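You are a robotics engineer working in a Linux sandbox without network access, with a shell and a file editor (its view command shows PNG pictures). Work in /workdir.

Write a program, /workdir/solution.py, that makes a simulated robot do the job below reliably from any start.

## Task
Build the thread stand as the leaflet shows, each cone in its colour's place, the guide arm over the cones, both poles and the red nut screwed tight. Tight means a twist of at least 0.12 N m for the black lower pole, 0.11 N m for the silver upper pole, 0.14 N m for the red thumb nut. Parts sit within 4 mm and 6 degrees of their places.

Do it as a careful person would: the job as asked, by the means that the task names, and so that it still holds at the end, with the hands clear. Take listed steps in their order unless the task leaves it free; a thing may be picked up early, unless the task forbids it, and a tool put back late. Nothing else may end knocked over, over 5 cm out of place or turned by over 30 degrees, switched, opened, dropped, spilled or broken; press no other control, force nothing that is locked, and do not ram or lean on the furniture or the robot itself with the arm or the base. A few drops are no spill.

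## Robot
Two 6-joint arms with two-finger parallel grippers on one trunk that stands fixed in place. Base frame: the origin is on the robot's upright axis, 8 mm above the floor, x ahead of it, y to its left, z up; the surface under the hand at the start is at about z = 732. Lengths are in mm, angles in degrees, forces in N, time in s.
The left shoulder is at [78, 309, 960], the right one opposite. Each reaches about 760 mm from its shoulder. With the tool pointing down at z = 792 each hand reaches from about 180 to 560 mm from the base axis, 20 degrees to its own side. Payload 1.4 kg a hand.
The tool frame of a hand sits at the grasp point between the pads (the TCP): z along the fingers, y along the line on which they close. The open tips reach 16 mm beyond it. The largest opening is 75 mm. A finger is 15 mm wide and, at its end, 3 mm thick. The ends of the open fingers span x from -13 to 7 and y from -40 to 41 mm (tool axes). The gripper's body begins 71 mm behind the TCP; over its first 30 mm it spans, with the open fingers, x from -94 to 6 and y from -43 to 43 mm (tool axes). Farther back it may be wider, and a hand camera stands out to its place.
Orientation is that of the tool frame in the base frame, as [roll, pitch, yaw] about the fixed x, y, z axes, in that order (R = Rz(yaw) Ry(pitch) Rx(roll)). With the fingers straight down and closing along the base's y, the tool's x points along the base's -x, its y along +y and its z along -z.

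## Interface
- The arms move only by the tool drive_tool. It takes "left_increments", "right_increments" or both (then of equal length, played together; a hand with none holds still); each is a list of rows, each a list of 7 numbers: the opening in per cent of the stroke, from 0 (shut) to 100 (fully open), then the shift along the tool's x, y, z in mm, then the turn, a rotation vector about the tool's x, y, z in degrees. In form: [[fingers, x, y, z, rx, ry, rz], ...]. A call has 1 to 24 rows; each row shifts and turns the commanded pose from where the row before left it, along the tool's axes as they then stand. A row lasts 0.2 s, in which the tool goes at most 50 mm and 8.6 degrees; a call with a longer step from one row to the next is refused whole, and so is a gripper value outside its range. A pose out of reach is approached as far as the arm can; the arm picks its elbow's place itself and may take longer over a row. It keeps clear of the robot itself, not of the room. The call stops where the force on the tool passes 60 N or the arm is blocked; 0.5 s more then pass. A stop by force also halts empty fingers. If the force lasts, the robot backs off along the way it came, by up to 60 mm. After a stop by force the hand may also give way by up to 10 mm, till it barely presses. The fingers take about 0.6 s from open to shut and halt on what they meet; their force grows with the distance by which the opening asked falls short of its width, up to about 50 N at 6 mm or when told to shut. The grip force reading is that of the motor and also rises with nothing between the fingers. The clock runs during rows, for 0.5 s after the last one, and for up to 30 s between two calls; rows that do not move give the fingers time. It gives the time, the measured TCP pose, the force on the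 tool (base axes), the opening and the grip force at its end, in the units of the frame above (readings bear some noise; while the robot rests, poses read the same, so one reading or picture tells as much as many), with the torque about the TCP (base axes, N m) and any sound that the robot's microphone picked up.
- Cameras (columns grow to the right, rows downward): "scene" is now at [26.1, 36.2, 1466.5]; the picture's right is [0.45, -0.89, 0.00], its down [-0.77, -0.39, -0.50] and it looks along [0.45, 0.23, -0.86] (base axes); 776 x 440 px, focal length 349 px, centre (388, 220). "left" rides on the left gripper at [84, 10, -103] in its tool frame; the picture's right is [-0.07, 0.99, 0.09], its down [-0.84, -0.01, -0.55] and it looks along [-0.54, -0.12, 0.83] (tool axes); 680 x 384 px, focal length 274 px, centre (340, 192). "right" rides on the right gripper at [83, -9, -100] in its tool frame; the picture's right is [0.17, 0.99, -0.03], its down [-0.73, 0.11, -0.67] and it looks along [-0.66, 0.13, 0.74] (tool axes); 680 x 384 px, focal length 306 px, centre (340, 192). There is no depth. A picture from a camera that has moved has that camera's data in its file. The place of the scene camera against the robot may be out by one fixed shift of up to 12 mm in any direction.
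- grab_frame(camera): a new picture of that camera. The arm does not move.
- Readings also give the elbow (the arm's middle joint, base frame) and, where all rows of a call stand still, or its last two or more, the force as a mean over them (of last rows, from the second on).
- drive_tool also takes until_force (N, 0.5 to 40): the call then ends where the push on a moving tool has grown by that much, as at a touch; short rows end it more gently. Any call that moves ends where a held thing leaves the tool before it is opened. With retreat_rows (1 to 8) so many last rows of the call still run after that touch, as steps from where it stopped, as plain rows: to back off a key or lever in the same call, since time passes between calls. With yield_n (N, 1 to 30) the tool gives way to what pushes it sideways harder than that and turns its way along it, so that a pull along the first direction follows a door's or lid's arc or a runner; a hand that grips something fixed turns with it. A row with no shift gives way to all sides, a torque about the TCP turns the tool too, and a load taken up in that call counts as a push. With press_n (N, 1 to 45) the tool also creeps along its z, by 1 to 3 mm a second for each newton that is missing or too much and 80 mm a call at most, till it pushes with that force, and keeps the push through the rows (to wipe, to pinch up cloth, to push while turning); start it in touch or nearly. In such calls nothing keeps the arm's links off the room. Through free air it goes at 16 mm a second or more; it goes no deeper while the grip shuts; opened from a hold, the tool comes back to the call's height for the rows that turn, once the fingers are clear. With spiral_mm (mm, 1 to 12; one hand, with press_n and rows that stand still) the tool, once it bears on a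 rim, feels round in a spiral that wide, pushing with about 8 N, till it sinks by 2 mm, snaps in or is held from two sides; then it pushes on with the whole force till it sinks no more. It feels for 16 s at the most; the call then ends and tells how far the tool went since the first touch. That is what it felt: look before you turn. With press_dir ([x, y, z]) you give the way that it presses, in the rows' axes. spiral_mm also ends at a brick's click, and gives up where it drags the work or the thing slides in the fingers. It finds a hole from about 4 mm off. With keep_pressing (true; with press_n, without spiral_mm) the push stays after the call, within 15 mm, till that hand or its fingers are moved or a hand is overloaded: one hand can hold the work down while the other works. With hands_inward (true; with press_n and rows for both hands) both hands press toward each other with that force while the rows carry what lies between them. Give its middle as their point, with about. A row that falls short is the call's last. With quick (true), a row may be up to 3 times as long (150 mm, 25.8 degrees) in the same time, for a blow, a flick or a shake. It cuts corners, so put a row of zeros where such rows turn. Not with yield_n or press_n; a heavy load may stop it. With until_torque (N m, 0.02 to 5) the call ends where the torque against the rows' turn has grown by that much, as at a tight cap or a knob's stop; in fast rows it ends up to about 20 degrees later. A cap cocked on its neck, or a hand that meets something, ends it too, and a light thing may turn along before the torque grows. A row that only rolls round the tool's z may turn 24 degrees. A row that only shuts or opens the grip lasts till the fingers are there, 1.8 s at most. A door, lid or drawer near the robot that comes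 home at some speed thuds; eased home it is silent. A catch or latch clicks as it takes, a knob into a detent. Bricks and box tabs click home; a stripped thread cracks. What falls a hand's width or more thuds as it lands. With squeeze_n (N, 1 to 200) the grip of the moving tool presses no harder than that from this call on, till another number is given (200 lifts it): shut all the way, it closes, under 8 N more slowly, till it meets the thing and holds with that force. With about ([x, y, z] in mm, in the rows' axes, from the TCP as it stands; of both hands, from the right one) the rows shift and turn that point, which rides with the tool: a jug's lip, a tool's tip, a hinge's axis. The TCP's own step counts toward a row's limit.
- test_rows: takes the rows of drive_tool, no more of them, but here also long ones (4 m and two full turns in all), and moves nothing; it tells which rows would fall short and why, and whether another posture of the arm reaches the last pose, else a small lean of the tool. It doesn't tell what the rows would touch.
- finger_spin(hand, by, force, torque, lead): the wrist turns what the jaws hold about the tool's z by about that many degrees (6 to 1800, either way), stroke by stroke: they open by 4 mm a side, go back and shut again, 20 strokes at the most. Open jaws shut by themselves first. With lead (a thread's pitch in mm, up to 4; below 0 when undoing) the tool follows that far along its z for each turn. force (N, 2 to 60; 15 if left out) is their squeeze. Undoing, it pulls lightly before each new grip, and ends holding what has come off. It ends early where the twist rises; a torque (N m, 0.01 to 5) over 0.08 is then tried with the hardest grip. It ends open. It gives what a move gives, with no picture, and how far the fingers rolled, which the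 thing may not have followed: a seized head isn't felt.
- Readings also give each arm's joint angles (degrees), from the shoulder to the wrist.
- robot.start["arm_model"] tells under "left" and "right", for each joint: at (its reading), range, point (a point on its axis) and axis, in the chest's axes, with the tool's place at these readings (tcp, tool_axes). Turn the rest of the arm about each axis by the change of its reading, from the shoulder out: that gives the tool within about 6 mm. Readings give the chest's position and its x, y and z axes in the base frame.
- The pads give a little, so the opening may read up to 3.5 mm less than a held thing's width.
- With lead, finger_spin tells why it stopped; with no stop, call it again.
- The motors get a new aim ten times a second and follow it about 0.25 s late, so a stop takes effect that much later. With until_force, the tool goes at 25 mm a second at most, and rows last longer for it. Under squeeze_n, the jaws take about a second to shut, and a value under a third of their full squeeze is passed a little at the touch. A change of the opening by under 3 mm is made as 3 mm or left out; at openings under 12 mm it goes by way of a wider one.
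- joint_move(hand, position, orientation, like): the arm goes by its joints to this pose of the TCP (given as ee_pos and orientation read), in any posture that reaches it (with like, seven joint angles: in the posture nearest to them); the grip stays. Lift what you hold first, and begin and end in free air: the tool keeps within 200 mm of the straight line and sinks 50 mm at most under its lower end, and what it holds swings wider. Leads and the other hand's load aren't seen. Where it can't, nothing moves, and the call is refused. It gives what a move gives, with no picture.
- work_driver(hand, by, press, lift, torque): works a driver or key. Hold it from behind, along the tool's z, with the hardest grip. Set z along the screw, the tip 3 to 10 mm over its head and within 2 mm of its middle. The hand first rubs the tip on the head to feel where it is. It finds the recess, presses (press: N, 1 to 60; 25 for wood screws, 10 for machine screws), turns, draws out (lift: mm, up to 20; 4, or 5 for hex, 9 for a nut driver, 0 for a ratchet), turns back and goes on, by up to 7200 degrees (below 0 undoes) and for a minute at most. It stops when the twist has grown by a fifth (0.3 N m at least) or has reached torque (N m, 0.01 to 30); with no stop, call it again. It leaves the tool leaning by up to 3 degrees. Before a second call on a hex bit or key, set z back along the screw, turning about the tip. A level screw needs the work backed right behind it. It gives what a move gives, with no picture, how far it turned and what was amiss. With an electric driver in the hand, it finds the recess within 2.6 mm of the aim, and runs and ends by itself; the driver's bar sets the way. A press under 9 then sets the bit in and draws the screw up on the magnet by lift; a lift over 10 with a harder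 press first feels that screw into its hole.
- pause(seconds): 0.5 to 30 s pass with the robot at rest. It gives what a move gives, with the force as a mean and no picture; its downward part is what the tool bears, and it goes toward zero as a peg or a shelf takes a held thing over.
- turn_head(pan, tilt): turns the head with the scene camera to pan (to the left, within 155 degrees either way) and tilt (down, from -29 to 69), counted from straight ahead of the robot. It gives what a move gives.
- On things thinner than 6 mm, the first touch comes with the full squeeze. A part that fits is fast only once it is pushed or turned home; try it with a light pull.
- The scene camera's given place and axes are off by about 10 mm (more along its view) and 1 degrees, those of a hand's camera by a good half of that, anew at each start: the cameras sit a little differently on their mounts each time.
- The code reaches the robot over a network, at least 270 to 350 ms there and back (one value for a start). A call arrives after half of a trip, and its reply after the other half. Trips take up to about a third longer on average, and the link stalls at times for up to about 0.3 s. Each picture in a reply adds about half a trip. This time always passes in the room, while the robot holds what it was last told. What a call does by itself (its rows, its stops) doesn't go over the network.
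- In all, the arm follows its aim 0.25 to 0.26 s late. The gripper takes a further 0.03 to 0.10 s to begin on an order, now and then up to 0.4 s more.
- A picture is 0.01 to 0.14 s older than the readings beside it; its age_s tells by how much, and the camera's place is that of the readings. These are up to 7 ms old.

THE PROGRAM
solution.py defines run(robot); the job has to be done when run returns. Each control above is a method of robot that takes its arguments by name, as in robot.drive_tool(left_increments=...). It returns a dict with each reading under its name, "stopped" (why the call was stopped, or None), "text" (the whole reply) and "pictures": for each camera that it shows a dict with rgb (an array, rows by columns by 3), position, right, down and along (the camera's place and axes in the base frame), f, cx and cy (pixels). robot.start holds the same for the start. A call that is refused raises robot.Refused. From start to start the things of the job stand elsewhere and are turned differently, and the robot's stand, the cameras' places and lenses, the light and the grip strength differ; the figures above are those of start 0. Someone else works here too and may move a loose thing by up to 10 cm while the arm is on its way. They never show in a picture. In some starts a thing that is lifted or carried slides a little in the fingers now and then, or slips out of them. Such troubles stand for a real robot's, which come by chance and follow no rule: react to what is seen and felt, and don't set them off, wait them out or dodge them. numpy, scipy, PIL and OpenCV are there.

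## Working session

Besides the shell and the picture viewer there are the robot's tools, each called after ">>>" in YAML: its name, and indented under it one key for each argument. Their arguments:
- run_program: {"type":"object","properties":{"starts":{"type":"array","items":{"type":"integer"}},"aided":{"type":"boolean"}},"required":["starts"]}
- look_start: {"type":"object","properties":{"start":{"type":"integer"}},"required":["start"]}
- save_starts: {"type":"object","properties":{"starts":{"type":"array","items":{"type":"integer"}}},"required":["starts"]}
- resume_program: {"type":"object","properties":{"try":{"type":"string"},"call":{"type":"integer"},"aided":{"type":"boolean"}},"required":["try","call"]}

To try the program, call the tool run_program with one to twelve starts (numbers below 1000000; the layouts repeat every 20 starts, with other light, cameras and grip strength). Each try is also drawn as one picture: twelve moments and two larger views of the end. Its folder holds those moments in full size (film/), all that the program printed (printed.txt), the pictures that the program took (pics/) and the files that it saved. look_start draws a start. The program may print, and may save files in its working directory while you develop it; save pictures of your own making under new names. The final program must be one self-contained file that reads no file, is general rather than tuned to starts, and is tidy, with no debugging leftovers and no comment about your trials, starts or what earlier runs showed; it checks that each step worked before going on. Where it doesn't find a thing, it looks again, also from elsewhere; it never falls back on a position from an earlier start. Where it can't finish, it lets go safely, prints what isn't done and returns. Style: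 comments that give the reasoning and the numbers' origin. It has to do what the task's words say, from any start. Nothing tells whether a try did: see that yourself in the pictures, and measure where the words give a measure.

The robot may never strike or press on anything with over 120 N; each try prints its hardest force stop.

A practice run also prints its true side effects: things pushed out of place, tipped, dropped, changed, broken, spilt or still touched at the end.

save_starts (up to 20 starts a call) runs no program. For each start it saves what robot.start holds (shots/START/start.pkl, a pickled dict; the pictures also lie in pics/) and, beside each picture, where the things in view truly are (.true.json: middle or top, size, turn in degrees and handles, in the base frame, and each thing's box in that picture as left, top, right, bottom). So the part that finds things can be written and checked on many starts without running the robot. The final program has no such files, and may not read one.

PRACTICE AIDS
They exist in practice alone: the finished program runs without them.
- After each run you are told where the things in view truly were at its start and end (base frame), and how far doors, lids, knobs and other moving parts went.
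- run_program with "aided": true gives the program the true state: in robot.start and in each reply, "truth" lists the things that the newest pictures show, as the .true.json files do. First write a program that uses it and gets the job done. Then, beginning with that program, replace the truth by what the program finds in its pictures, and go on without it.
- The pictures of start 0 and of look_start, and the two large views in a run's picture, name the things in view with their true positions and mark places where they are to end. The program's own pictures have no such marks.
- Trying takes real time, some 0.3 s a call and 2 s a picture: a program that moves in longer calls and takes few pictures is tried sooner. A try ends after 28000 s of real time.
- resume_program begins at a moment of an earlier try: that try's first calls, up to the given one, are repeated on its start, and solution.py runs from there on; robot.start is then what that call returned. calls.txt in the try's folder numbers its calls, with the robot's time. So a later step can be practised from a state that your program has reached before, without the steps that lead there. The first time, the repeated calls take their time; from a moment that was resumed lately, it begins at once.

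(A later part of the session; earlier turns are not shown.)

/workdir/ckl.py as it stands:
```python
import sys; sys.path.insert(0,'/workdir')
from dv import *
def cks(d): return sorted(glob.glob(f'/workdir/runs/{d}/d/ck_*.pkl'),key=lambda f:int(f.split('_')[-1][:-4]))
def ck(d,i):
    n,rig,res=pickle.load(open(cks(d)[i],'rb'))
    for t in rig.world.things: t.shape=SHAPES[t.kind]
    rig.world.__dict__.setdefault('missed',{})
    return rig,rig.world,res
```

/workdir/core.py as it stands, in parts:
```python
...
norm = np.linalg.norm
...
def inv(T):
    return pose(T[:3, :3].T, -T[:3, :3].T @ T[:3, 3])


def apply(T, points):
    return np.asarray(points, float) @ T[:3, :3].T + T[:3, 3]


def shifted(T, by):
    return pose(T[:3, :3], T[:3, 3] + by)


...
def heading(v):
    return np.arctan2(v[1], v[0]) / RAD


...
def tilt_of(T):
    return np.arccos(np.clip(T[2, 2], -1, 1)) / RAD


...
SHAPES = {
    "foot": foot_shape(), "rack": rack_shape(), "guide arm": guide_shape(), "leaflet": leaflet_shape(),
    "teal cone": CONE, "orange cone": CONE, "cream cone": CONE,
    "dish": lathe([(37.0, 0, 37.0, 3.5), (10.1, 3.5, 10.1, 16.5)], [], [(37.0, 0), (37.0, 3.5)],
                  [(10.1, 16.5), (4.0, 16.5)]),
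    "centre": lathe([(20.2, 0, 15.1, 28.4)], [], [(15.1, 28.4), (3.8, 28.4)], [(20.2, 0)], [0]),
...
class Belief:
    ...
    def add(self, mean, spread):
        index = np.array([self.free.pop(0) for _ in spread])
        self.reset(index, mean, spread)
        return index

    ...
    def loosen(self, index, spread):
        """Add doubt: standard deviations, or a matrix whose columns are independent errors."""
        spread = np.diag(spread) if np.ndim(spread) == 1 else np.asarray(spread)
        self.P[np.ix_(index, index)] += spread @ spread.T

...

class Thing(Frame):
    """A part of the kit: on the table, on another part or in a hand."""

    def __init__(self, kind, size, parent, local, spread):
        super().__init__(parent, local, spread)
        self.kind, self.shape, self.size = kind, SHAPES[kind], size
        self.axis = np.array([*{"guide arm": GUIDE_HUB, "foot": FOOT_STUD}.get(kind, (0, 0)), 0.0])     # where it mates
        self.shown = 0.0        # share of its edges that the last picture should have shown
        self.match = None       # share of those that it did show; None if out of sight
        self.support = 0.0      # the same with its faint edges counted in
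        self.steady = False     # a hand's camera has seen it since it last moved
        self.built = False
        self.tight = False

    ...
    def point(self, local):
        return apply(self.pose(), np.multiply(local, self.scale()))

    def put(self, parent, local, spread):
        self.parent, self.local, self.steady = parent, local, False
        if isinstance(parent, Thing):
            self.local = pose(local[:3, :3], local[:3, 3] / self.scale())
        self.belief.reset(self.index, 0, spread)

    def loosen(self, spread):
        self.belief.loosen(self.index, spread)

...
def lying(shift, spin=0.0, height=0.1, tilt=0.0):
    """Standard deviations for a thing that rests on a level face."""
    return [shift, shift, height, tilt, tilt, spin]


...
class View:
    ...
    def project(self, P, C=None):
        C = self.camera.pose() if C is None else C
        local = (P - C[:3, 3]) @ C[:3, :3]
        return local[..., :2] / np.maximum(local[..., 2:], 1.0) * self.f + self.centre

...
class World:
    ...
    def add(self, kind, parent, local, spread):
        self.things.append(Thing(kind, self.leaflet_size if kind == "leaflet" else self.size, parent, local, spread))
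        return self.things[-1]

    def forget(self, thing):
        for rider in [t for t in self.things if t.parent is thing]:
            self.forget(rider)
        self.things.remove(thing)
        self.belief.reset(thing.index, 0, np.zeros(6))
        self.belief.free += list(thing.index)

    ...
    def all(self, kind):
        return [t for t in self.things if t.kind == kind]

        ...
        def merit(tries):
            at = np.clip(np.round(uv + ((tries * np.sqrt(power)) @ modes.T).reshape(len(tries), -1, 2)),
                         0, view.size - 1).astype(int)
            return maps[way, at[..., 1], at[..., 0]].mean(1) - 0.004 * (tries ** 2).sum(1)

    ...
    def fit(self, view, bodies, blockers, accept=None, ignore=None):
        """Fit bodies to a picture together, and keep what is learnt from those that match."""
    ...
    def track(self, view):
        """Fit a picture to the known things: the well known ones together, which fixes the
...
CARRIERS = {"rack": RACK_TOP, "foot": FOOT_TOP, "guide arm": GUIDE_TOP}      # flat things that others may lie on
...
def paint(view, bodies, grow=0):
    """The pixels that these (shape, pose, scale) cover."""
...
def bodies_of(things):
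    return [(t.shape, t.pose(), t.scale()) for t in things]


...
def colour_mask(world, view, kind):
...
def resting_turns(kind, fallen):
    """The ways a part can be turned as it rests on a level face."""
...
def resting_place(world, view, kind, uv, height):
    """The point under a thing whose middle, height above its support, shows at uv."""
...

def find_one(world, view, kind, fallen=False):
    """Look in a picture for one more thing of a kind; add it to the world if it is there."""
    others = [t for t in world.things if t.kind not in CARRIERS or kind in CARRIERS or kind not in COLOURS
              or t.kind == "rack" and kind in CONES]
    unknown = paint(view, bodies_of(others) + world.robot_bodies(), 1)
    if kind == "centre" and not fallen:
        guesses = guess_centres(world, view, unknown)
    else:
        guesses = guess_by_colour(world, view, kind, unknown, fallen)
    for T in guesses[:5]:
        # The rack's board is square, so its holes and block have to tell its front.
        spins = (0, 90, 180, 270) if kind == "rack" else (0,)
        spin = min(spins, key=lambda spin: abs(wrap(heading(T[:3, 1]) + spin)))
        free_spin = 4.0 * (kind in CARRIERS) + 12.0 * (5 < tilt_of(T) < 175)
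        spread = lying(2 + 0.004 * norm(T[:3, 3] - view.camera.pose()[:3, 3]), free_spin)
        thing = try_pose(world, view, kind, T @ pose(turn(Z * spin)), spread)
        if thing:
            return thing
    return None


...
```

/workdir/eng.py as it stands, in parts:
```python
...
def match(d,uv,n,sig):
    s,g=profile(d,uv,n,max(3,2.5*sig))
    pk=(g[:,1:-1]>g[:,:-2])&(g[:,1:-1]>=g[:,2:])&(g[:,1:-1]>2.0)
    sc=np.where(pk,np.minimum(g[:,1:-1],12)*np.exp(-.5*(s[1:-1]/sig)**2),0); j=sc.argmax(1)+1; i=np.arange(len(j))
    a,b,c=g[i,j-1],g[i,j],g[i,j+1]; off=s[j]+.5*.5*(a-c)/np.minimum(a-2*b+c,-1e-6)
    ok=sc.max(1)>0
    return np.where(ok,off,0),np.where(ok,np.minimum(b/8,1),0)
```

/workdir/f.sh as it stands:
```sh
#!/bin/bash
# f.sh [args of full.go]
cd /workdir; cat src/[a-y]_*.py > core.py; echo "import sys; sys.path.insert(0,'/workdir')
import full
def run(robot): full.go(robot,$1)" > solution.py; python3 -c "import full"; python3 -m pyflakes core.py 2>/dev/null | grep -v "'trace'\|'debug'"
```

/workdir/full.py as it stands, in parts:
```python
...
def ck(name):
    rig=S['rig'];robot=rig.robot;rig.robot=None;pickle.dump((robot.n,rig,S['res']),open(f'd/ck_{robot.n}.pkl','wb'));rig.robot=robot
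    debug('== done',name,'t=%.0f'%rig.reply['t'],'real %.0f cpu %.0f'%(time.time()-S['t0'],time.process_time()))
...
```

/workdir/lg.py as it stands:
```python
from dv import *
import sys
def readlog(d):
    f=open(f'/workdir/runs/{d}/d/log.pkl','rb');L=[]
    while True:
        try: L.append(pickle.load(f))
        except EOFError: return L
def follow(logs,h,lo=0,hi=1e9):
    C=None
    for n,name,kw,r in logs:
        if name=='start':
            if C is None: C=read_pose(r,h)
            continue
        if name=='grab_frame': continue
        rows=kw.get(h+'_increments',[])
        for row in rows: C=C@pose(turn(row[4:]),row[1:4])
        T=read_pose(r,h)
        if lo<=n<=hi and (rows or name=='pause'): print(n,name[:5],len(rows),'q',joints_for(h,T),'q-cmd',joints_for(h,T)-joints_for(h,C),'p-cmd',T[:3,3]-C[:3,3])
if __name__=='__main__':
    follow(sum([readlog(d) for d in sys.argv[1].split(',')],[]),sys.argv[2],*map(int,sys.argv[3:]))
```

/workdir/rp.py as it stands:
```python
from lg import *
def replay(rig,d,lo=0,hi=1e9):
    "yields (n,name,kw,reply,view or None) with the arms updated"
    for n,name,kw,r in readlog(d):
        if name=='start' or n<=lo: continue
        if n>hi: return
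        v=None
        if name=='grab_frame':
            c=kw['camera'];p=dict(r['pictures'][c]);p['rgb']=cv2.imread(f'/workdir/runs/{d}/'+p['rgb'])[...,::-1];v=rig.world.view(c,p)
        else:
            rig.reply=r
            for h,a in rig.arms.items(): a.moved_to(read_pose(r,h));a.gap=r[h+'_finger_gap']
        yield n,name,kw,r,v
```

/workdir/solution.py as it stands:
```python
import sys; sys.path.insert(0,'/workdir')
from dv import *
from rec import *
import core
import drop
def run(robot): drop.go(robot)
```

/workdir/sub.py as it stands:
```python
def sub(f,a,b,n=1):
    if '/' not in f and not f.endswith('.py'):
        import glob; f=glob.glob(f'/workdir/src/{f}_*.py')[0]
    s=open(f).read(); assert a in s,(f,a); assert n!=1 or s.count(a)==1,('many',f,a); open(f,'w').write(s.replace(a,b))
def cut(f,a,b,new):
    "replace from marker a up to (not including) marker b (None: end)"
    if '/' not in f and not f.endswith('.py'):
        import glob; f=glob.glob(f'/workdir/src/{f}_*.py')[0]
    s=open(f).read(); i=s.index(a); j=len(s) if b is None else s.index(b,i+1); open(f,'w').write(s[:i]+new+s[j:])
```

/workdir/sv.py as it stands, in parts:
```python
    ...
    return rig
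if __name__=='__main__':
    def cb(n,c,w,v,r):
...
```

>>> run_program:
  starts: [127,147,167,135,129,134,133,137]
  aided: true

```text
start 127: the program ran to its end; ended at 751 s after 397 calls; force stops 0; side effects: none; picture: runs/018_start127/film.png
truly, at the start (base frame, mm): steel spindle middle [485.0, -90.0, 792.0], turned 148.0 degrees; black cone dish middle [635.0, 295.0, 739.0], turned 111.0 degrees; white cone centre middle [350.0, 261.0, 745.0], turned -74.0 degrees; teal thread cone middle [551.0, 661.0, 784.0], turned -88.0 degrees; steel spindle middle [489.0, -138.0, 792.0], turned 98.0 degrees; black cone dish middle [489.0, 587.0, 739.0], turned -104.0 degrees; white cone centre middle [570.0, 411.0, 745.0], turned -36.0 degrees; cream thread cone middle [395.0, 503.0, 784.0], turned 148.0 degrees; steel spindle middle [493.0, -187.0, 792.0], turned 179.0 degrees; black cone dish middle [610.0, 497.0, 739.0], turned 148.0 degrees; white cone centre middle [458.0, 328.0, 745.0], turned -137.0 degrees; orange thread cone middle [489.0, 420.0, 784.0], turned -95.0 degrees; green guide arm middle [397.0, 75.0, 740.0], turned -103.0 degrees; pink thread eyelet middle [436.0, 32.0, 737.0], turned 89.0 degrees; pink thread eyelet middle [338.0, -146.0, 737.0], turned 4.0 degrees; pink thread eyelet middle [636.0, -103.0, 737.0], turned 71.0 degrees
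truly, at the end (base frame, mm): steel spindle middle [468.0, -39.0, 784.0], turned 148.0 degrees; black cone dish middle [557.0, 210.0, 770.0], turned 109.0 degrees; white cone centre middle [326.0, 250.0, 745.0], turned -72.0 degrees; teal thread cone middle [405.0, 308.0, 755.0], turned -98.0 degrees; steel spindle middle [489.0, -138.0, 792.0], turned 98.0 degrees; black cone dish middle [489.0, 587.0, 739.0], turned -104.0 degrees; white cone centre middle [540.0, 323.0, 745.0], turned -37.0 degrees; cream thread cone middle [395.0, 503.0, 784.0], turned 148.0 degrees; steel spindle middle [493.0, -187.0, 792.0], turned 179.0 degrees; black cone dish middle [610.0, 497.0, 739.0], turned 148.0 degrees; white cone centre middle [313.0, 324.0, 745.0], turned 167.0 degrees; orange thread cone middle [489.0, 420.0, 784.0], turned -95.0 degrees; green guide arm middle [471.0, 125.0, 756.0], turned -102.0 degrees; pink thread eyelet middle [443.0, 31.0, 737.0], turned 46.0 degrees; pink thread eyelet middle [338.0, -146.0, 737.0], turned 4.0 degrees; black lower pole middle [802.0, -108.0, 739.0], turned -17.0 degrees

start 147: the program ran to its end; ended at 597 s after 298 calls; force stops 0; side effects: none; picture: runs/018_start147/film.png
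truly, at the start (base frame, mm): steel spindle middle [485.0, -90.0, 792.0], turned 147.0 degrees; black cone dish middle [636.0, 295.0, 739.0], turned 111.0 degrees; white cone centre middle [350.0, 261.0, 745.0], turned -74.0 degrees; teal thread cone middle [551.0, 660.0, 784.0], turned -88.0 degrees; steel spindle middle [489.0, -139.0, 792.0], turned 98.0 degrees; black cone dish middle [489.0, 586.0, 739.0], turned -104.0 degrees; white cone centre middle [570.0, 410.0, 745.0], turned -36.0 degrees; cream thread cone middle [395.0, 503.0, 784.0], turned 148.0 degrees; steel spindle middle [492.0, -187.0, 792.0], turned 179.0 degrees; black cone dish middle [610.0, 497.0, 739.0], turned 148.0 degrees; white cone centre middle [458.0, 328.0, 745.0], turned -137.0 degrees; orange thread cone middle [489.0, 419.0, 784.0], turned -95.0 degrees; green guide arm middle [397.0, 75.0, 740.0], turned -103.0 degrees; pink thread eyelet middle [423.0, 2.0, 737.0], turned -59.0 degrees; pink thread eyelet middle [338.0, -146.0, 737.0], turned 4.0 degrees; pink thread eyelet middle [636.0, -104.0, 737.0], turned 71.0 degrees
truly, at the end (base frame, mm): steel spindle middle [485.0, -90.0, 792.0], turned 147.0 degrees; black cone dish middle [636.0, 295.0, 739.0], turned 111.0 degrees; white cone centre middle [350.0, 261.0, 745.0], turned -74.0 degrees; teal thread cone middle [551.0, 660.0, 784.0], turned -88.0 degrees; steel spindle middle [486.0, 5.0, 734.0], turned -176.0 degrees; black cone dish middle [512.0, 356.0, 739.0], turned -104.0 degrees; white cone centre middle [570.0, 410.0, 745.0], turned -36.0 degrees; cream thread cone middle [500.0, 256.0, 804.0], turned 148.0 degrees; steel spindle middle [492.0, -187.0, 792.0], turned 179.0 degrees; black cone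 dish middle [610.0, 497.0, 739.0], turned 148.0 degrees; white cone centre middle [465.0, 295.0, 745.0], turned -135.0 degrees; orange thread cone middle [489.0, 419.0, 784.0], turned -95.0 degrees; green guide arm middle [408.0, 117.0, 740.0], turned -102.0 degrees; pink thread eyelet middle [423.0, 2.0, 737.0], turned -59.0 degrees; pink thread eyelet middle [444.0, 13.0, 737.0], turned 5.0 degrees; pink thread eyelet middle [636.0, -104.0, 737.0], turned 71.0 degrees

start 167: the program ran to its end; ended at 590 s after 314 calls; force stops 0; side effects: none; picture: runs/018_start167/film.png
truly, at the start (base frame, mm): steel spindle middle [485.0, -90.0, 792.0], turned 147.0 degrees; black cone dish middle [636.0, 295.0, 739.0], turned 111.0 degrees; white cone centre middle [350.0, 261.0, 745.0], turned -74.0 degrees; teal thread cone middle [551.0, 660.0, 784.0], turned -88.0 degrees; steel spindle middle [489.0, -139.0, 792.0], turned 98.0 degrees; black cone dish middle [489.0, 586.0, 739.0], turned -104.0 degrees; white cone centre middle [570.0, 410.0, 745.0], turned -36.0 degrees; cream thread cone middle [395.0, 503.0, 784.0], turned 148.0 degrees; steel spindle middle [492.0, -187.0, 792.0], turned 179.0 degrees; black cone dish middle [610.0, 497.0, 739.0], turned 148.0 degrees; white cone centre middle [458.0, 328.0, 745.0], turned -137.0 degrees; orange thread cone middle [489.0, 419.0, 784.0], turned -95.0 degrees; green guide arm middle [397.0, 75.0, 740.0], turned -103.0 degrees; pink thread eyelet middle [426.0, 22.0, 737.0], turned 136.0 degrees; pink thread eyelet middle [338.0, -146.0, 737.0], turned 4.0 degrees; pink thread eyelet middle [636.0, -104.0, 737.0], turned 71.0 degrees
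truly, at the end (base frame, mm):

start 135: the program ran to its end; ended at 773 s after 383 calls; force stops 0; side effects: stand cone2 on the floor; picture: runs/018_start135/film.png
truly, at the start (base frame, mm): steel spindle middle [500.0, -165.0, 810.0], turned -109.0 degrees; black cone dish middle [540.0, 399.0, 757.0], turned -123.0 degrees; white cone centre middle [415.0, 352.0, 763.0], turned 101.0 degrees; teal thread cone middle [401.0, 579.0, 802.0], turned 87.0 degrees; steel spindle middle [478.0, -209.0, 810.0], turned -40.0 degrees; black cone dish middle [504.0, 548.0, 757.0], turned -85.0 degrees; white cone centre middle [639.0, 342.0, 763.0], turned -108.0 degrees; orange thread cone middle [627.0, 649.0, 802.0], turned -81.0 degrees; steel spindle middle [456.0, -252.0, 810.0], turned -169.0 degrees; black cone dish middle [623.0, 522.0, 757.0], turned -100.0 degrees; white cone centre middle [675.0, -25.0, 763.0], turned -13.0 degrees; cream thread cone middle [395.0, 449.0, 802.0], turned 155.0 degrees; green guide arm middle [387.0, 153.0, 758.0], turned -95.0 degrees; pink thread eyelet middle [383.0, -31.0, 755.0], turned 106.0 degrees; pink thread eyelet middle [666.0, -161.0, 755.0], turned 121.0 degrees; pink thread eyelet middle [538.0, -133.0, 755.0], turned 84.0 degrees
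truly, at the end (base frame, mm): steel spindle middle [534.0, 25.0, 822.0], turned -109.0 degrees; black cone dish middle [537.0, 272.0, 757.0], turned -131.0 degrees; white cone centre middle [415.0, 352.0, 763.0], turned 101.0 degrees; teal thread cone middle [401.0, 579.0, 802.0], turned 87.0 degrees; steel spindle middle [478.0, -209.0, 810.0], turned -40.0 degrees; black cone dish middle [504.0, 548.0, 757.0], turned -85.0 degrees; white cone centre middle [574.0, 202.0, 783.0], turned -113.0 degrees; orange thread cone middle [627.0, 649.0, 802.0], turned -81.0 degrees; steel spindle middle [456.0, -252.0, 810.0], turned -169.0 degrees; black cone dish middle [623.0, 522.0, 757.0], turned -100.0 degrees; white cone centre middle [675.0, -25.0, 763.0], turned -13.0 degrees; green guide arm middle [468.0, 134.0, 758.0], turned -96.0 degrees; pink thread eyelet middle [383.0, -31.0, 755.0], turned 106.0 degrees; pink thread eyelet middle [666.0, -161.0, 755.0], turned 121.0 degrees; pink thread eyelet middle [538.0, -133.0, 755.0], turned 84.0 degrees; black lower pole middle [550.0, -195.0, 837.0], turned 153.0 degrees

start 129: the program ran to its end; ended at 857 s after 413 calls; force stops 0; side effects: none; picture: runs/018_start129/film.png
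truly, at the start (base frame, mm): steel spindle middle [402.0, -232.0, 792.0], turned 156.0 degrees; black cone dish middle [482.0, 333.0, 741.0], turned -6.0 degrees; white cone centre middle [389.0, 195.0, 747.0], turned -46.0 degrees; teal thread cone middle [399.0, 285.0, 784.0], turned 149.0 degrees; steel spindle middle [428.0, -271.0, 792.0], turned 55.0 degrees; black cone dish middle [499.0, 459.0, 741.0], turned -153.0 degrees; white cone centre middle [450.0, 171.0, 747.0], turned -21.0 degrees; cream thread cone middle [611.0, 352.0, 784.0], turned -34.0 degrees; steel spindle middle [455.0, -310.0, 792.0], turned -60.0 degrees; black cone dish middle [698.0, 483.0, 741.0], turned 43.0 degrees; white cone centre middle [338.0, 372.0, 747.0], turned -76.0 degrees; orange thread cone middle [641.0, 248.0, 784.0], turned -106.0 degrees; green guide arm middle [329.0, 43.0, 742.0], turned -94.0 degrees; pink thread eyelet middle [448.0, 50.0, 739.0], turned -179.0 degrees; pink thread eyelet middle [306.0, -66.0, 739.0], turned -136.0 degrees; pink thread eyelet middle [627.0, -187.0, 739.0], turned -50.0 degrees
truly, at the end (base frame, mm): steel spindle middle [402.0, -232.0, 792.0], turned 156.0 degrees; black cone dish middle [482.0, 333.0, 741.0], turned -6.0 degrees; white cone centre middle [389.0, 195.0, 747.0], turned -46.0 degrees; teal thread cone middle [399.0, 285.0, 784.0], turned 149.0 degrees; steel spindle middle [511.0, -184.0, 751.0], turned -82.0 degrees; black cone dish middle [496.0, 104.0, 760.0], turned -154.0 degrees; white cone centre middle [387.0, 155.0, 750.0], turned 106.0 degrees; cream thread cone middle [671.0, 192.0, 757.0], turned -98.0 degrees; steel spindle middle [455.0, -310.0, 792.0], turned -60.0 degrees; black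 cone dish middle [698.0, 483.0, 741.0], turned 43.0 degrees; white cone centre middle [338.0, 372.0, 747.0], turned -76.0 degrees; orange thread cone middle [641.0, 248.0, 784.0], turned -106.0 degrees; green guide arm middle [433.0, 21.0, 749.0], turned -92.0 degrees; black lower pole middle [505.0, -280.0, 818.0], turned -146.0 degrees; silver upper pole middle [356.0, -59.0, 740.0], turned 130.0 degrees; red thumb nut middle [450.0, -145.0, 741.0], turned -135.0 degrees

start 134: the program ran to its end; ended at 744 s after 358 calls; force stops 0; side effects: none; picture: runs/018_start134/film.png
truly, at the start (base frame, mm): steel spindle middle [463.0, -120.0, 802.0], turned 57.0 degrees; black cone dish middle [400.0, 579.0, 749.0], turned -41.0 degrees; white cone centre middle [359.0, 279.0, 755.0], turned -6.0 degrees; teal thread cone middle [523.0, 342.0, 794.0], turned 151.0 degrees; steel spindle middle [462.0, -169.0, 802.0], turned -26.0 degrees; black cone dish middle [543.0, 527.0, 749.0], turned -122.0 degrees; white cone centre middle [419.0, 303.0, 755.0], turned 40.0 degrees; cream thread cone middle [655.0, 365.0, 794.0], turned -108.0 degrees; steel spindle middle [460.0, -218.0, 802.0], turned 67.0 degrees; black cone dish middle [644.0, 472.0, 749.0], turned 171.0 degrees; white cone centre middle [667.0, 655.0, 755.0], turned 145.0 degrees; orange thread cone middle [371.0, 421.0, 794.0], turned -132.0 degrees; green guide arm middle [387.0, 95.0, 750.0], turned -78.0 degrees; pink thread eyelet middle [388.0, -48.0, 747.0], turned 61.0 degrees; pink thread eyelet middle [584.0, -29.0, 747.0], turned -73.0 degrees; pink thread eyelet middle [608.0, -309.0, 747.0], turned 32.0 degrees
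truly, at the end (base frame, mm): steel spindle middle [475.0, -85.0, 778.0], turned 44.0 degrees; black cone dish middle [400.0, 579.0, 749.0], turned -41.0 degrees; white cone centre middle [507.0, 187.0, 774.0], turned -7.0 degrees; teal thread cone middle [521.0, 345.0, 794.0], turned 150.0 degrees; steel spindle middle [462.0, -169.0, 802.0], turned -26.0 degrees; black cone dish middle [543.0, 527.0, 749.0], turned -122.0 degrees; white cone centre middle [388.0, 307.0, 755.0], turned 17.0 degrees; cream thread cone middle [474.0, 274.0, 765.0], turned -88.0 degrees; steel spindle middle [461.0, -218.0, 802.0], turned 67.0 degrees; black cone dish middle [601.0, 271.0, 749.0], turned 154.0 degrees; white cone centre middle [667.0, 655.0, 755.0], turned 145.0 degrees; orange thread cone middle [371.0, 421.0, 794.0], turned -132.0 degrees; green guide arm middle [445.0, 121.0, 750.0], turned -78.0 degrees; pink thread eyelet middle [472.0, 50.0, 747.0], turned 60.0 degrees; pink thread eyelet middle [584.0, -29.0, 747.0], turned -73.0 degrees; pink thread eyelet middle [608.0, -309.0, 747.0], turned 32.0 degrees

start 133: the program ran to its end; ended at 727 s after 377 calls; force stops 0; side effects: none; picture: runs/018_start133/film.png
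truly, at the start (base frame, mm): steel spindle middle [470.0, -41.0, 803.0], turned -175.0 degrees; black cone dish middle [328.0, 587.0, 751.0], turned 171.0 degrees; white cone centre middle [433.0, 673.0, 756.0], turned 167.0 degrees; teal thread cone middle [709.0, 256.0, 796.0], turned -74.0 degrees; steel spindle middle [473.0, -90.0, 803.0], turned -115.0 degrees; black cone dish middle [469.0, 501.0, 751.0], turned 163.0 degrees; white cone centre middle [488.0, 368.0, 756.0], turned -90.0 degrees; cream thread cone middle [387.0, 477.0, 796.0], turned 12.0 degrees; steel spindle middle [476.0, -139.0, 803.0], turned 179.0 degrees; black cone dish middle [598.0, 608.0, 751.0], turned -153.0 degrees; white cone centre middle [594.0, 405.0, 756.0], turned 87.0 degrees; orange thread cone middle [325.0, 406.0, 796.0], turned 49.0 degrees; green guide arm middle [396.0, 144.0, 752.0], turned -79.0 degrees; pink thread eyelet middle [678.0, 5.0, 749.0], turned 152.0 degrees; pink thread eyelet middle [343.0, 55.0, 749.0], turned -133.0 degrees; black lower pole middle [553.0, -52.0, 830.0], turned 121.0 degrees
truly, at the end (base frame, mm): steel spindle middle [470.0, -42.0, 803.0], turned -175.0 degrees; black cone dish middle [328.0, 587.0, 751.0], turned 171.0 degrees; white cone centre middle [433.0, 673.0, 756.0], turned 167.0 degrees; teal thread cone middle [766.0, 242.0, 767.0], turned -91.0 degrees; steel spindle middle [473.0, -90.0, 803.0], turned -116.0 degrees; black cone dish middle [469.0, 501.0, 751.0], turned 163.0 degrees; white cone centre middle [526.0, 215.0, 776.0], turned -90.0 degrees; cream thread cone middle [387.0, 477.0, 796.0], turned 12.0 degrees; steel spindle middle [500.0, -83.0, 767.0], turned 3.0 degrees; black cone dish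 middle [532.0, 289.0, 764.0], turned -151.0 degrees; white cone centre middle [594.0, 405.0, 756.0], turned 87.0 degrees; orange thread cone middle [325.0, 406.0, 796.0], turned 49.0 degrees; green guide arm middle [432.0, 154.0, 752.0], turned -79.0 degrees; pink thread eyelet middle [442.0, 24.0, 749.0], turned 31.0 degrees; pink thread eyelet middle [344.0, 19.0, 749.0], turned 136.0 degrees; pink thread eyelet middle [343.0, 55.0, 749.0], turned -133.0 degrees

start 137: the program ran to its end; ended at 576 s after 298 calls; force stops 0; side effects: none; picture: runs/018_start137/film.png
truly, at the start (base frame, mm): steel spindle middle [481.0, -47.0, 796.0], turned 157.0 degrees; black cone dish middle [420.0, 570.0, 744.0], turned 3.0 degrees; white cone centre middle [471.0, 417.0, 750.0], turned 171.0 degrees; cream thread cone middle [397.0, 414.0, 788.0], turned 84.0 degrees; steel spindle middle [483.0, -94.0, 796.0], turned -171.0 degrees; black cone dish middle [545.0, 663.0, 744.0], turned 176.0 degrees; white cone centre middle [521.0, 520.0, 750.0], turned 61.0 degrees; orange thread cone middle [710.0, 350.0, 788.0], turned 49.0 degrees; steel spindle middle [485.0, -142.0, 796.0], turned 92.0 degrees; black cone dish middle [653.0, 494.0, 744.0], turned -42.0 degrees; white cone centre middle [681.0, 118.0, 750.0], turned -76.0 degrees; teal thread cone middle [555.0, 417.0, 788.0], turned -36.0 degrees; green guide arm middle [376.0, 160.0, 745.0], turned -88.0 degrees; pink thread eyelet middle [484.0, -303.0, 743.0], turned 118.0 degrees; pink thread eyelet middle [366.0, 72.0, 743.0], turned 16.0 degrees; pink thread eyelet middle [451.0, 22.0, 743.0], turned 100.0 degrees
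truly, at the end (base frame, mm):
```

```bash
cd /workdir; for s in 127 147 167 135 129 134 133 137; do echo "--- $s"; grep -E "draw|aside|DROP|TRUTH|FOUND|Trouble|Error|NoWay|!!|done close eyelet" runs/018_start$s/d/out.txt | grep -v "== done [0-9]\|raise" | sed 's/\.0,/,/g; s/\.0\]/]/g; s/t=.*//' | cut -c1-150; done
```

```text
--- 127
51 == done close eyelet [436, 32, 737] tilt 54 yaw 89.0 
core.Trouble: the eyelet slipped out of the fingers
91 DROP nut [ 460.17 -195.06  121.34]
94 TRUTH nut []
97 FOUND nut True [([414, -198, 763], 0)]
120 DROP centre [524.35 318.87  49.94]
123 TRUTH centre [([540, 323, 745], 0, -37.0)]
133 FOUND centre True [([525, 317, 747], 0)]
154 DROP spindle [454.48 -43.76 129.58]
157 TRUTH spindle [([468, -39, 784], 0, 148.0)]
167 FOUND spindle True [([453, -45, 786], 0)]
183 DROP dish [545.14 203.83 149.96]
186 TRUTH dish [([557, 210, 770], 18, 109.0)]
234 FOUND dish False []
255 DROP teal cone [490.83 353.06 163.71]
258 TRUTH teal cone [([405, 308, 755], 94, -98.0)]
300 FOUND teal cone False []
317 DROP lower pole [ 547.58 -112.29  157.72]
320 TRUTH lower pole []
323 FOUND lower pole True [([783, -125, 741], 90)]
337 DROP guide arm [457.42 120.03 145.04]
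340 TRUTH guide arm [([471, 125, 756], 9, -102.0)]
396 FOUND guide arm False []
--- 147
55 == done close eyelet [423, 2, 737] tilt 90 yaw -59.0 
83 DROP eyelet [457.12  15.78 151.31]
86 TRUTH eyelet [([444, 13, 737], 0, 5.0)]
86 == done close eyelet [444, 13, 737] tilt 0 yaw 5.0 
96 FOUND eyelet True [([455, 17, 739], 0)]
112 DROP nut [ 485.8  -159.96  106.39]
116 TRUTH nut []
121 FOUND nut True [([442, -161, 762], 0)]
138 DROP centre [478.36 297.67 152.12]
141 TRUTH centre [([465, 295, 745], 0, -135.0)]
151 FOUND centre True [([477, 299, 748], 0)]
167 DROP spindle [504.41 -58.21 137.9 ]
170 TRUTH spindle [([486, 5, 734], 90, -176.0)]
180 FOUND spindle True [([497, -11, 737], 90)]
196 DROP dish [526.02 358.22 118.5 ]
199 TRUTH dish [([512, 356, 739], 0, -104.0)]
209 FOUND dish True [([525, 359, 742], 0)]
224 DROP cream cone [513.37 259.33  74.04]
227 TRUTH cream cone [([500, 256, 804], 0, 148.0)]
237 FOUND cream cone True [([513, 260, 807], 0)]
258 DROP lower pole [535.96 -43.65 100.39]
261 TRUTH lower pole []
264 FOUND lower pole True [([534, -44, 800], 0)]
284 DROP guide arm [420.59 119.83  91.6 ]
287 TRUTH guide arm [([408, 117, 740], 0, -102.0)]
297 FOUND guide arm True [([421, 121, 743], 0)]
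--- 167
51 == done close eyelet [426, 22, 737] tilt 90 yaw 136.0 
84 DROP eyelet [429.15  64.4   68.76]
87 TRUTH eyelet [([453, 49, 737], 90, 143.0)]
87 == done close eyelet [453, 49, 737] tilt 90 yaw 143.0 
105 FOUND eyelet True [([440, 64, 740], 0)]
124 DROP nut [ 446.57 -195.31   98.59]
127 TRUTH nut []
130 FOUND nut True [([447, -194, 762], 0)]
147 DROP centre [436.94 284.62  50.27]
150 TRUTH centre []
158 FOUND centre True [([392, 346, 751], 100)]
177 DROP spindle [487.93 100.38 145.26]
180 TRUTH spindle []
205 FOUND spindle True [([430, -45, 736], 90)]
223 DROP dish [535.86 389.36 140.43]
226 TRUTH dish []
229 FOUND dish True [([533, 372, 741], 0)]
251 DROP teal cone [516.77 446.69  43.06]
254 TRUTH teal cone []
264 FOUND teal cone True [([535, 545, 758], 94)]
285 DROP lower pole [ 564.88 -101.56  121.84]
288 TRUTH lower pole []
291 FOUND lower pole True [([553, -126, 762], 90)]
307 DROP guide arm [415.34 123.44  88.69]
310 TRUTH guide arm []
313 FOUND guide arm True [([418, 122, 742], 0)]
--- 135
49 draw 637.3086160414778 [-34.77   9.32   0.  ] Hold(hand='left', heigh
70 drawn [-23.19   7.     0.01] (np.float64(24.22203348918131), np.float64(0.34827952462292255))
87 DROP eyelet [ 559.55 -116.26   26.71]
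91 TRUTH eyelet [([538, -133, 755], 0, 84.0)]
91 == done close eyelet [538, -133, 755] tilt 0 yaw 84.0 
102 FOUND eyelet True [([559, -116, 753], 0)]
core.Trouble: the nut is no longer where it was
131 DROP centre [590.82 225.6   61.07]
134 TRUTH centre [([571, 208, 783], 0, -108.0)]
185 FOUND centre False []
203 DROP spindle [552.44  42.25 202.33]
206 TRUTH spindle [([534, 25, 822], 0, -109.0)]
218 FOUND spindle True [([576, -136, 750], 90)]
236 DROP dish [568.57 276.5  167.75]
239 TRUTH dish [([537, 272, 757], 0, -131.0)]
249 FOUND dish True [([555, 290, 756], 0)]
267 DROP cream cone [490.49 232.83 160.38]
270 TRUTH cream cone [([127, -257, 34], 94, 169.0)]
318 FOUND cream cone False []
339 DROP upper pole [ 515.61 -167.25  193.32]
342 TRUTH upper pole [([496, -185, 861], 0, -80.0)]
352 FOUND upper pole True [([561, -130, 755], 90)]
368 DROP guide arm [482.9  147.86 120.94]
372 TRUTH guide arm [([468, 134, 758], 0, -96.0)]
382 FOUND guide arm True [([487, 150, 757], 0)]
--- 129
49 draw 616.5983883852938 [-31.18  18.     0.  ] Hold(hand='left', heigh
77 drawn [-17.38  10.92   0.08] (np.float64(20.525324091794527), np.float64(5.702897952652574))
100 DROP eyelet [398.59 -12.15 132.51]
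103 TRUTH eyelet [([378, -24, 739], 0, -136.0)]
103 == done close eyelet [378, -24, 739] tilt 0 yaw -136.0 
115 FOUND eyelet True [([399, -11, 741], 0)]
135 DROP nut [ 522.81 -103.67   79.12]
139 TRUTH nut []
152 FOUND nut True [([471, -109, 743], 0)]
173 DROP centre [470.43 141.38  74.86]
176 TRUTH centre [([390, 132, 751], 97, -116.0)]
186 FOUND centre True [([417, 149, 753], 100)]
205 DROP spindle [ 437.31 -217.84  195.19]
208 TRUTH spindle [([511, -184, 751], 107, -82.0)]
225 FOUND spindle True [([532, -174, 739], 90)]
245 DROP dish [518.69 116.24 110.86]
248 TRUTH dish [([496, 104, 760], 0, -154.0)]
258 FOUND dish True [([517, 117, 762], 0)]
278 DROP cream cone [598.97 208.14 125.71]
281 TRUTH cream cone [([671, 192, 757], 94, -98.0)]
291 FOUND cream cone True [([705, 206, 760], 94)]
305 DROP upper pole [492.68 -90.06 131.31]
308 TRUTH upper pole [([355, -59, 740], 90, 130.0)]
319 FOUND upper pole True [([369, -40, 743], 90)]
337 DROP guide arm [452.4   33.96  58.99]
341 TRUTH guide arm [([433, 21, 749], 10, -92.0)]
412 FOUND guide arm False []
--- 134
48 draw 630.3930064023419 [-34.77   9.32   0.  ] Hold(hand='left', heigh
69 drawn [-19.26   4.76   0.13] (np.float64(19.83944627260042), np.float64(4.006219776114704))
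86 DROP eyelet [499.55  43.96 171.68]
90 TRUTH eyelet [([472, 50, 747], 0, 60.0)]
90 == done close eyelet [472, 50, 747] tilt 0 yaw 60.0 
100 FOUND eyelet True [([499, 42, 748], 0)]
117 DROP nut [ 407.98 -210.81  127.74]
120 TRUTH nut []
123 FOUND nut True [([407, -208, 771], 0)]
138 DROP centre [534.74 178.67 119.42]
141 TRUTH centre [([507, 187, 774], 0, -7.0)]
188 FOUND centre True [([552, -297, 781], 100)]
208 DROP spindle [500.3  -94.66 108.04]
212 TRUTH spindle [([475, -85, 778], 49, 44.0)]
244 FOUND spindle True [([526, -105, 767], 90)]
261 DROP dish [615.06 272.67  85.52]
264 TRUTH dish [([582, 282, 749], 0, 171.0)]
274 FOUND dish True [([615, 274, 751], 0)]
289 DROP cream cone [621.51 240.87  90.34]
292 TRUTH cream cone [([474, 274, 765], 94, -88.0)]
307 FOUND cream cone True [([524, 266, 767], 94)]
322 DROP lower pole [ 532.49 -136.56  121.52]
325 TRUTH lower pole []
328 FOUND lower pole True [([531, -134, 830], 0)]
344 DROP guide arm [477.05 115.34  93.02]
347 TRUTH guide arm [([445, 121, 750], 0, -78.0)]
357 FOUND guide arm True [([477, 115, 752], 0)]
--- 133
50 aside eyelet [693.07 146.19 742.7 ] Hold(hand='left', heigh
71 aside eyelet [671.06  -7.67 741.46] Hold(hand='left', heigh
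109 DROP eyelet [336.8   12.44 146.83]
112 TRUTH eyelet [([344, 19, 749], 0, 136.0)]
112 == done close eyelet [344, 19, 749] tilt 0 yaw 136.0 
122 FOUND eyelet True [([337, 13, 748], 0)]
141 DROP nut [461.52 -63.07 175.27]
144 TRUTH nut []
147 FOUND nut True [([472, -84, 778], 90)]
162 DROP centre [520.91 205.56 121.09]
165 TRUTH centre [([526, 215, 776], 0, -90.0)]
186 FOUND centre True [([452, 165, 759], 100)]
204 DROP spindle [479.23 -31.43 103.21]
207 TRUTH spindle [([500, -83, 767], 90, 3.0)]
217 FOUND spindle True [([526, 243, 745], 90)]
236 DROP dish [530.64 278.24 149.15]
239 TRUTH dish [([532, 289, 764], 22, -151.0)]
281 FOUND dish False []
298 DROP teal cone [660.01 228.7  132.61]
301 TRUTH teal cone [([766, 242, 767], 94, -91.0)]
313 FOUND teal cone True [([782, 229, 767], 94)]
334 DROP upper pole [523.27 -88.16 188.51]
337 TRUTH upper pole []
340 FOUND upper pole True [([523, -87, 829], 0)]
362 DROP guide arm [424.15 143.46  73.82]
366 TRUTH guide arm [([432, 154, 752], 0, -79.0)]
376 FOUND guide arm True [([428, 147, 751], 0)]
--- 137
52 aside centre [704.25 107.27 736.5 ] Hold(hand='left', heigh
97 DROP eyelet [509.07 122.98 166.5 ]
100 TRUTH eyelet [([487, 129, 743], 0, 101.0)]
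100 == done close eyelet [487, 129, 743] tilt 0 yaw 101.0 
110 FOUND eyelet True [([510, 122, 744], 0)]
128 DROP nut [516.42 -34.94 167.32]
131 TRUTH nut []
135 FOUND nut True [([628, 40, 745], 0)]
151 DROP centre [457.55 116.96 137.37]
154 TRUTH centre [([434, 136, 750], 0, -97.0)]
164 FOUND centre True [([457, 130, 751], 0)]
186 DROP spindle [498.17  56.72 185.35]
190 TRUTH spindle [([465, 141, 740], 90, 142.0)]
193 FOUND spindle True [([536, 44, 790], 0)]
215 DROP dish [625.47 402.02 173.74]
218 TRUTH dish []
225 FOUND dish True [([754, 448, 746], 0)]
240 DROP teal cone [561.04 236.24 145.74]
243 TRUTH teal cone []
246 FOUND teal cone True [([562, 236, 809], 0)]
263 DROP upper pole [ 547.59 -106.45   74.46]
267 TRUTH upper pole []
275 FOUND upper pole True [([548, -105, 823], 0)]
291 DROP guide arm [376.09 156.8   80.04]
294 TRUTH guide arm []
297 FOUND guide arm True [([385, 157, 747], 0)]
```

```bash
cd /workdir && cat > fall.py <<'E'
"""the close pictures of dropped things"""
from rp import *
from ckl import *
import re
def cases(kinds=None,run='018'):
    for f in sorted(glob.glob(f'/workdir/runs/{run}*/d/out.txt')):
        d=f.split('/')[3]
        for l in open(f):
            m=re.match(r'(\d+) == done close (.*) \[(.*)\] tilt (\d+) yaw (\S+)',l)
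            if m and (kinds is None or m[2].split()[-1] in kinds): yield d,int(m[1]),m[2],np.array(m[3].split(','),float),int(m[4]),float(m[5])
def load(d,n):
    _,rig,_=pickle.load(open(f'/workdir/runs/{d}/d/ck_{n}.pkl','rb'))
    for t in rig.world.things: t.shape=SHAPES[t.kind]
    return rig
def views(rig,d,n):
    for m,name,kw,r,v in replay(rig,d,n,n+6):
        if v is not None: yield v
if __name__=='__main__':
    rows=[]
    for d,n,kind,p,tilt,yaw in cases(sys.argv[1].split(',')):
        if tilt==0 and len(rows)>=6 or tilt==0 and sys.argv[1]!='eyelet': continue
        rig=load(d,n);w=rig.world;row=[];R=int(sys.argv[2])
        for v in views(rig,d,n):
            w.track(v);uv=v.project(p[None])[0]
            if kind=='eyelet':
                k,_,st,mid=cv2.connectedComponentsWithStats(colour_mask(w,v,kind).astype(np.uint8));mid=mid[1:][st[1:,4]>30]
                if len(mid): uv=mid[norm(mid-uv,axis=1).argmin()]
            im=cv2.resize(cv2.getRectSubPix(v.rgb[...,::-1].astype(np.uint8),(R,R),tuple(uv.tolist())),(180,180),interpolation=cv2.INTER_CUBIC)
            cv2.putText(im,f'{d[-3:]} {n} {tilt}',(2,12),0,.4,(0,255,255));row.append(im)
        rows.append(np.hstack(row+[row[0]*0]*(3-len(row))))
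    rows+=[rows[0]*0]*(len(rows)%2);cv2.imwrite('/tmp/m.jpg',np.vstack([np.hstack(rows[i:i+2]) for i in range(0,len(rows),2)]))
E
python3 fall.py eyelet 40
```

```text
(no output)
```

View /tmp/m.jpg

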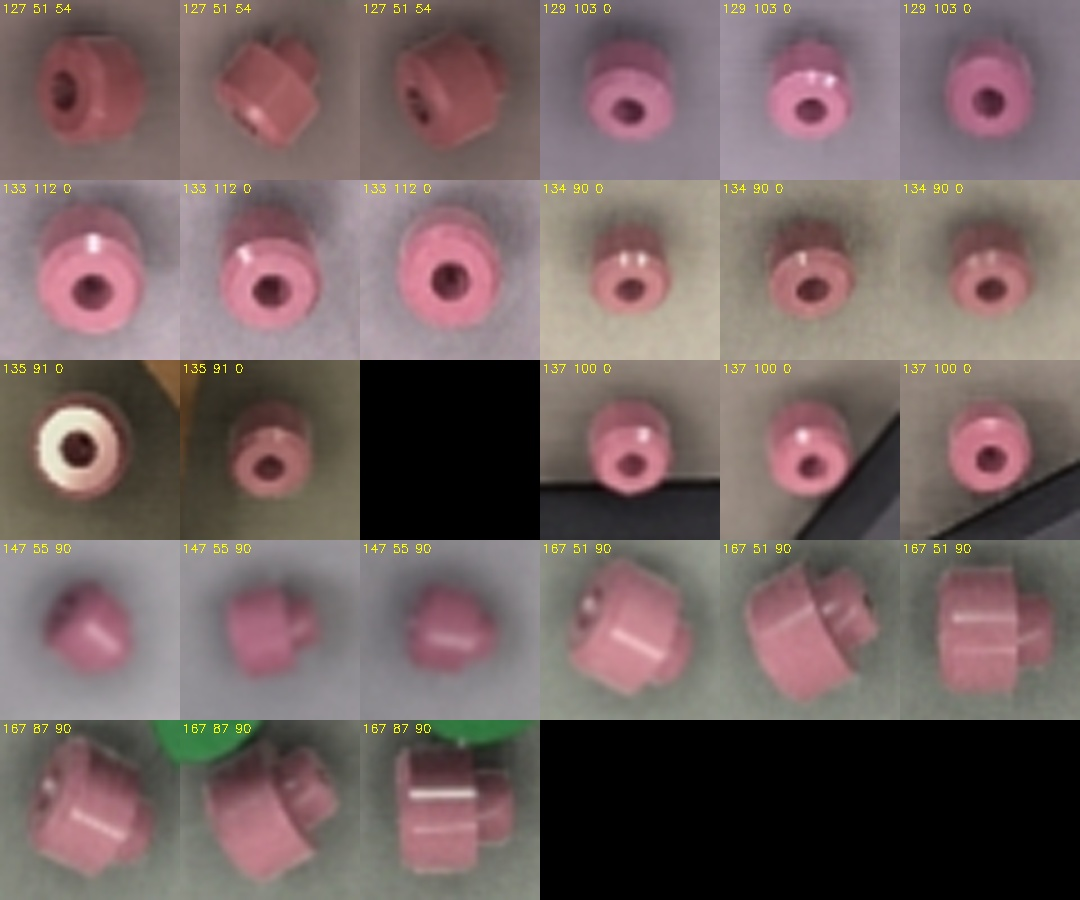

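```bash
cd /workdir && cat > p.py <<'E'
from sub import *
sub('c','''class Thing(Frame):''','''class Still:
    """A camera as it stood at one moment, taken as certain."""

    def __init__(self, camera):
        self.place, self.none = camera.pose(), camera.belief.twists()

    def pose(self):
        return self.place

    def twists(self):
        return self.none


class Thing(Frame):''')
sub('c','''        self.built = False
''','''        self.examined = False   # and the face that it rests on has been checked
        self.built = False
''')
sub('c','self.parent, self.local, self.steady = parent, local, False','self.parent, self.local, self.steady, self.examined = parent, local, False, False')
sub('e','''def find_one(''','''def freedom(kind, T, shift, leaning=False):
    """The doubt in a guessed pose. A part that leans on an edge may be at any height and tilt."""
    spin = 4.0 * (kind in CARRIERS) + 10.0 * (5 < tilt_of(T) < 175)
    return lying(shift, spin, 6, 10) if leaning else lying(shift, spin)


def coverage(world, view, thing):
    """How well a thing's silhouette and its colour in the picture cover each other."""
    inner, mask = paint(view, bodies_of([thing])), colour_mask(world, view, thing.kind)
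    return (inner & mask).sum() / (1 + (inner | mask & paint(view, bodies_of([thing]), 6)).sum())


def likeliest_pose(world, shots, kind, T):
    """Of all the ways in which a part can rest about at T, the one that suits some (view, blockers)
    best, and its merit."""
    belief, scale, results = world.belief, world.belief.x[world.size][0], []
    before, first, middle = (belief.x, belief.P), shots[0][0], apply(T, SHAPES[kind].middle * scale)
    guesses = [(T, True)]
    for rest in (resting_pose(kind, R, scale) for R in ([T[:3, :3]] if kind in CARRIERS else resting_turns(kind, True))):
        place = resting_place(world, first, kind, first.project(middle), apply(rest, SHAPES[kind].middle * scale)[2])
        guesses.append((shifted(rest, place), False))
    for T, leaning in guesses:
        belief.x, belief.P = before[0].copy(), np.zeros_like(before[1])
        thing = world.add(kind, world.table, inv(world.table.pose()) @ T, freedom(kind, T, 5, leaning))
        merits = []
        for view, blockers in shots:
            thing.loosen(lying(0.3, height=0))
            if not world.fit(view, [thing], blockers) and not merits:
                break
            merits.append((thing.support, coverage(world, view, thing)))
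        results.append((np.sum(merits, axis=0) / len(shots) * np.ones(2), thing.pose(), leaning))
        world.forget(thing)
    belief.x, belief.P = before
    return results


def find_one(''')
E
python3 p.py; ./f.sh; cat > p.py <<'E'
from fall import *
for d,n,kind,p,tilt,yaw in cases(sys.argv[1].split(',')):
    rig=load(d,n);w=rig.world;shots=[]
    TT={}
    for _,_,_,r in readlog(d)[:12]:
        for t in r.get('truth',[]): TT[t['name'],tuple(t['centre'])]=t
    w0=ck(d,0)[1];E=[(norm(t['centre']-p),min((x.point(x.shape.middle)-t['centre'] for x in w0.all(NAME[t['name']])),key=norm)) for t in TT.values() if t['name'] in NAME and w0.all(NAME[t['name']]) and 'spindle' not in t['name']]
    q=p+np.median([e for _,e in sorted(E,key=lambda e:e[0])[:3]],0)
    for t in w.all(kind):
        if norm(t.point(t.shape.middle)-q)<20: w.forget(t)
    for v in views(rig,d,n):
        w.track(v);v.camera=Still(v.camera);shots.append((v,w.blockers()))
    T=pose(p=q-SHAPES[kind].middle);t0=time.process_time()
    R=likeliest_pose(w,shots,kind,T);B={}
    for m,P,lean in R:
        k='L%d'%tilt_of(P) if lean else round(tilt_of(P))
        if m.sum()>B.get(k,[0])[0]: B[k]=m.sum(),m,heading(P[:3,2])
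    print(d[-3:],n,kind,tilt,'%.0fs'%(time.process_time()-t0),' | '.join('%s: %.2f %s %.0f'%(k,*b) for k,b in sorted(B.items(),key=lambda x:-x[1][0])),flush=True)
E
(python3 p.py eyelet > /tmp/s1.txt 2>&1 & python3 p.py centre,dish,cone > /tmp/s2.txt 2>&1; wait); cat /tmp/s1.txt /tmp/s2.txt
```

```text
127 51 eyelet 54 2s 54: 1.66 [0.75 0.91] -127 | 90: 1.37 [0.57 0.8 ] -8 | L30: 1.10 [0.54 0.56] 173 | 180: 1.01 [0.51 0.5 ] -90 | 0: 0.86 [0.49 0.37] 0
129 103 eyelet 0 1s 0: 1.71 [0.78 0.93] 0 | 90: 1.42 [0.58 0.84] 65 | 54: 1.42 [0.6  0.82] 66 | 180: 1.41 [0.59 0.82] -90
133 112 eyelet 0 1s 54: 1.43 [0.56 0.87] 160 | 180: 1.34 [0.52 0.82] -90 | L27: 1.29 [0.57 0.71] 161 | 90: 1.21 [0.52 0.69] -109
134 90 eyelet 0 1s L1: 1.59 [0.7  0.89] -73 | 0: 1.58 [0.7  0.89] 0 | 90: 1.40 [0.59 0.82] 0 | 54: 1.39 [0.56 0.83] -179 | 180: 1.19 [0.48 0.71] -90
135 91 eyelet 0 1s L8: 1.31 [0.73 0.58] -100 | 90: 1.22 [0.56 0.65] -20 | 180: 0.99 [0.51 0.48] -90
137 100 eyelet 0 1s 0: 1.63 [0.75 0.88] 0 | 90: 1.44 [0.59 0.84] -14 | L15: 1.43 [0.61 0.82] -175 | 54: 1.41 [0.59 0.82] 104 | 180: 1.37 [0.59 0.78] -90
147 55 eyelet 90 1s 90: 1.60 [0.69 0.91] -149 | 54: 1.42 [0.58 0.84] 178 | L8: 1.39 [0.57 0.82] 68 | 180: 1.26 [0.51 0.75] -90
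147 86 eyelet 0 1s L13: 1.44 [0.58 0.86] -176 | 54: 1.35 [0.45 0.89] 177 | 90: 1.27 [0.52 0.76] -86 | 0: 1.00 [0.49 0.51] 0
167 51 eyelet 90 2s 90: 1.59 [0.68 0.91] -132 | 54: 1.37 [0.53 0.84] -174 | 180: 1.32 [0.52 0.8 ] -90 | 0: 1.21 [0.53 0.68] 0 | L14: 1.21 [0.51 0.69] -175
167 87 eyelet 90 2s 90: 1.54 [0.65 0.89] -125 | 54: 1.30 [0.55 0.76] 72 | L5: 1.16 [0.53 0.63] 149
127 123 centre 0 1s 0: 1.25 [0.7  0.55] 0 | L19: 1.20 [0.6  0.59] -148 | 100: 1.07 [0.44 0.63] 121
127 186 dish 18 0s L17: 1.63 [0.7  0.94] 167
127 258 teal cone 94 1s 94: 1.49 [0.63 0.86] -101
129 176 centre 97 1s 100: 1.31 [0.55 0.76] 173
129 248 dish 0 0s 0: 1.72 [0.78 0.94] 0 | L0: 1.72 [0.77 0.94] 178
129 281 cream cone 94 2s 94: 1.03 [0.66 0.38] -1 | L8: 0.79 [0.53 0.26] 96 | 0: 0.75 [0.49 0.26] 0
133 165 centre 0 1s 0: 1.58 [0.69 0.89] 0 | L2: 1.47 [0.58 0.89] -162 | 100: 1.10 [0.35 0.75] 135
133 239 dish 22 0s L21: 1.66 [0.72 0.94] 152
133 301 teal cone 94 1s 94: 0.88 [0.53 0.36] -2
134 141 centre 0 1s L0: 1.55 [0.75 0.81] -140 | 0: 1.53 [0.72 0.81] 0 | 100: 1.25 [0.49 0.75] 8
134 264 dish 0 0s 0: 1.60 [0.75 0.85] 0 | L3: 1.56 [0.74 0.82] -163
134 292 cream cone 94 1s 94: 1.72 [0.81 0.91] 170
135 134 centre 0 1s 0: 1.62 [0.69 0.93] 0 | L1: 1.60 [0.67 0.93] -166 | 100: 1.32 [0.52 0.8 ] 28
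135 239 dish 0 0s L0: 1.84 [0.87 0.96] -22 | 0: 1.83 [0.86 0.97] 0
137 154 centre 0 1s L1: 1.45 [0.78 0.67] 171 | 0: 1.44 [0.78 0.66] 0 | 100: 1.14 [0.5  0.63] 10 | 180: 1.05 [0.43 0.62] -90
147 141 centre 0 1s 0: 0.78 [0.6  0.19] 0 | L4: 0.78 [0.6  0.18] -33 | 100: 0.62 [0.44 0.18] 29
147 199 dish 0 0s 0: 1.59 [0.7  0.89] 0 | L3: 1.57 [0.7  0.87] -152
147 227 cream cone 0 1s 0: 1.64 [0.82 0.82] 0 | L1: 1.45 [0.7  0.75] 19 | 94: 1.03 [0.44 0.59] -168
```

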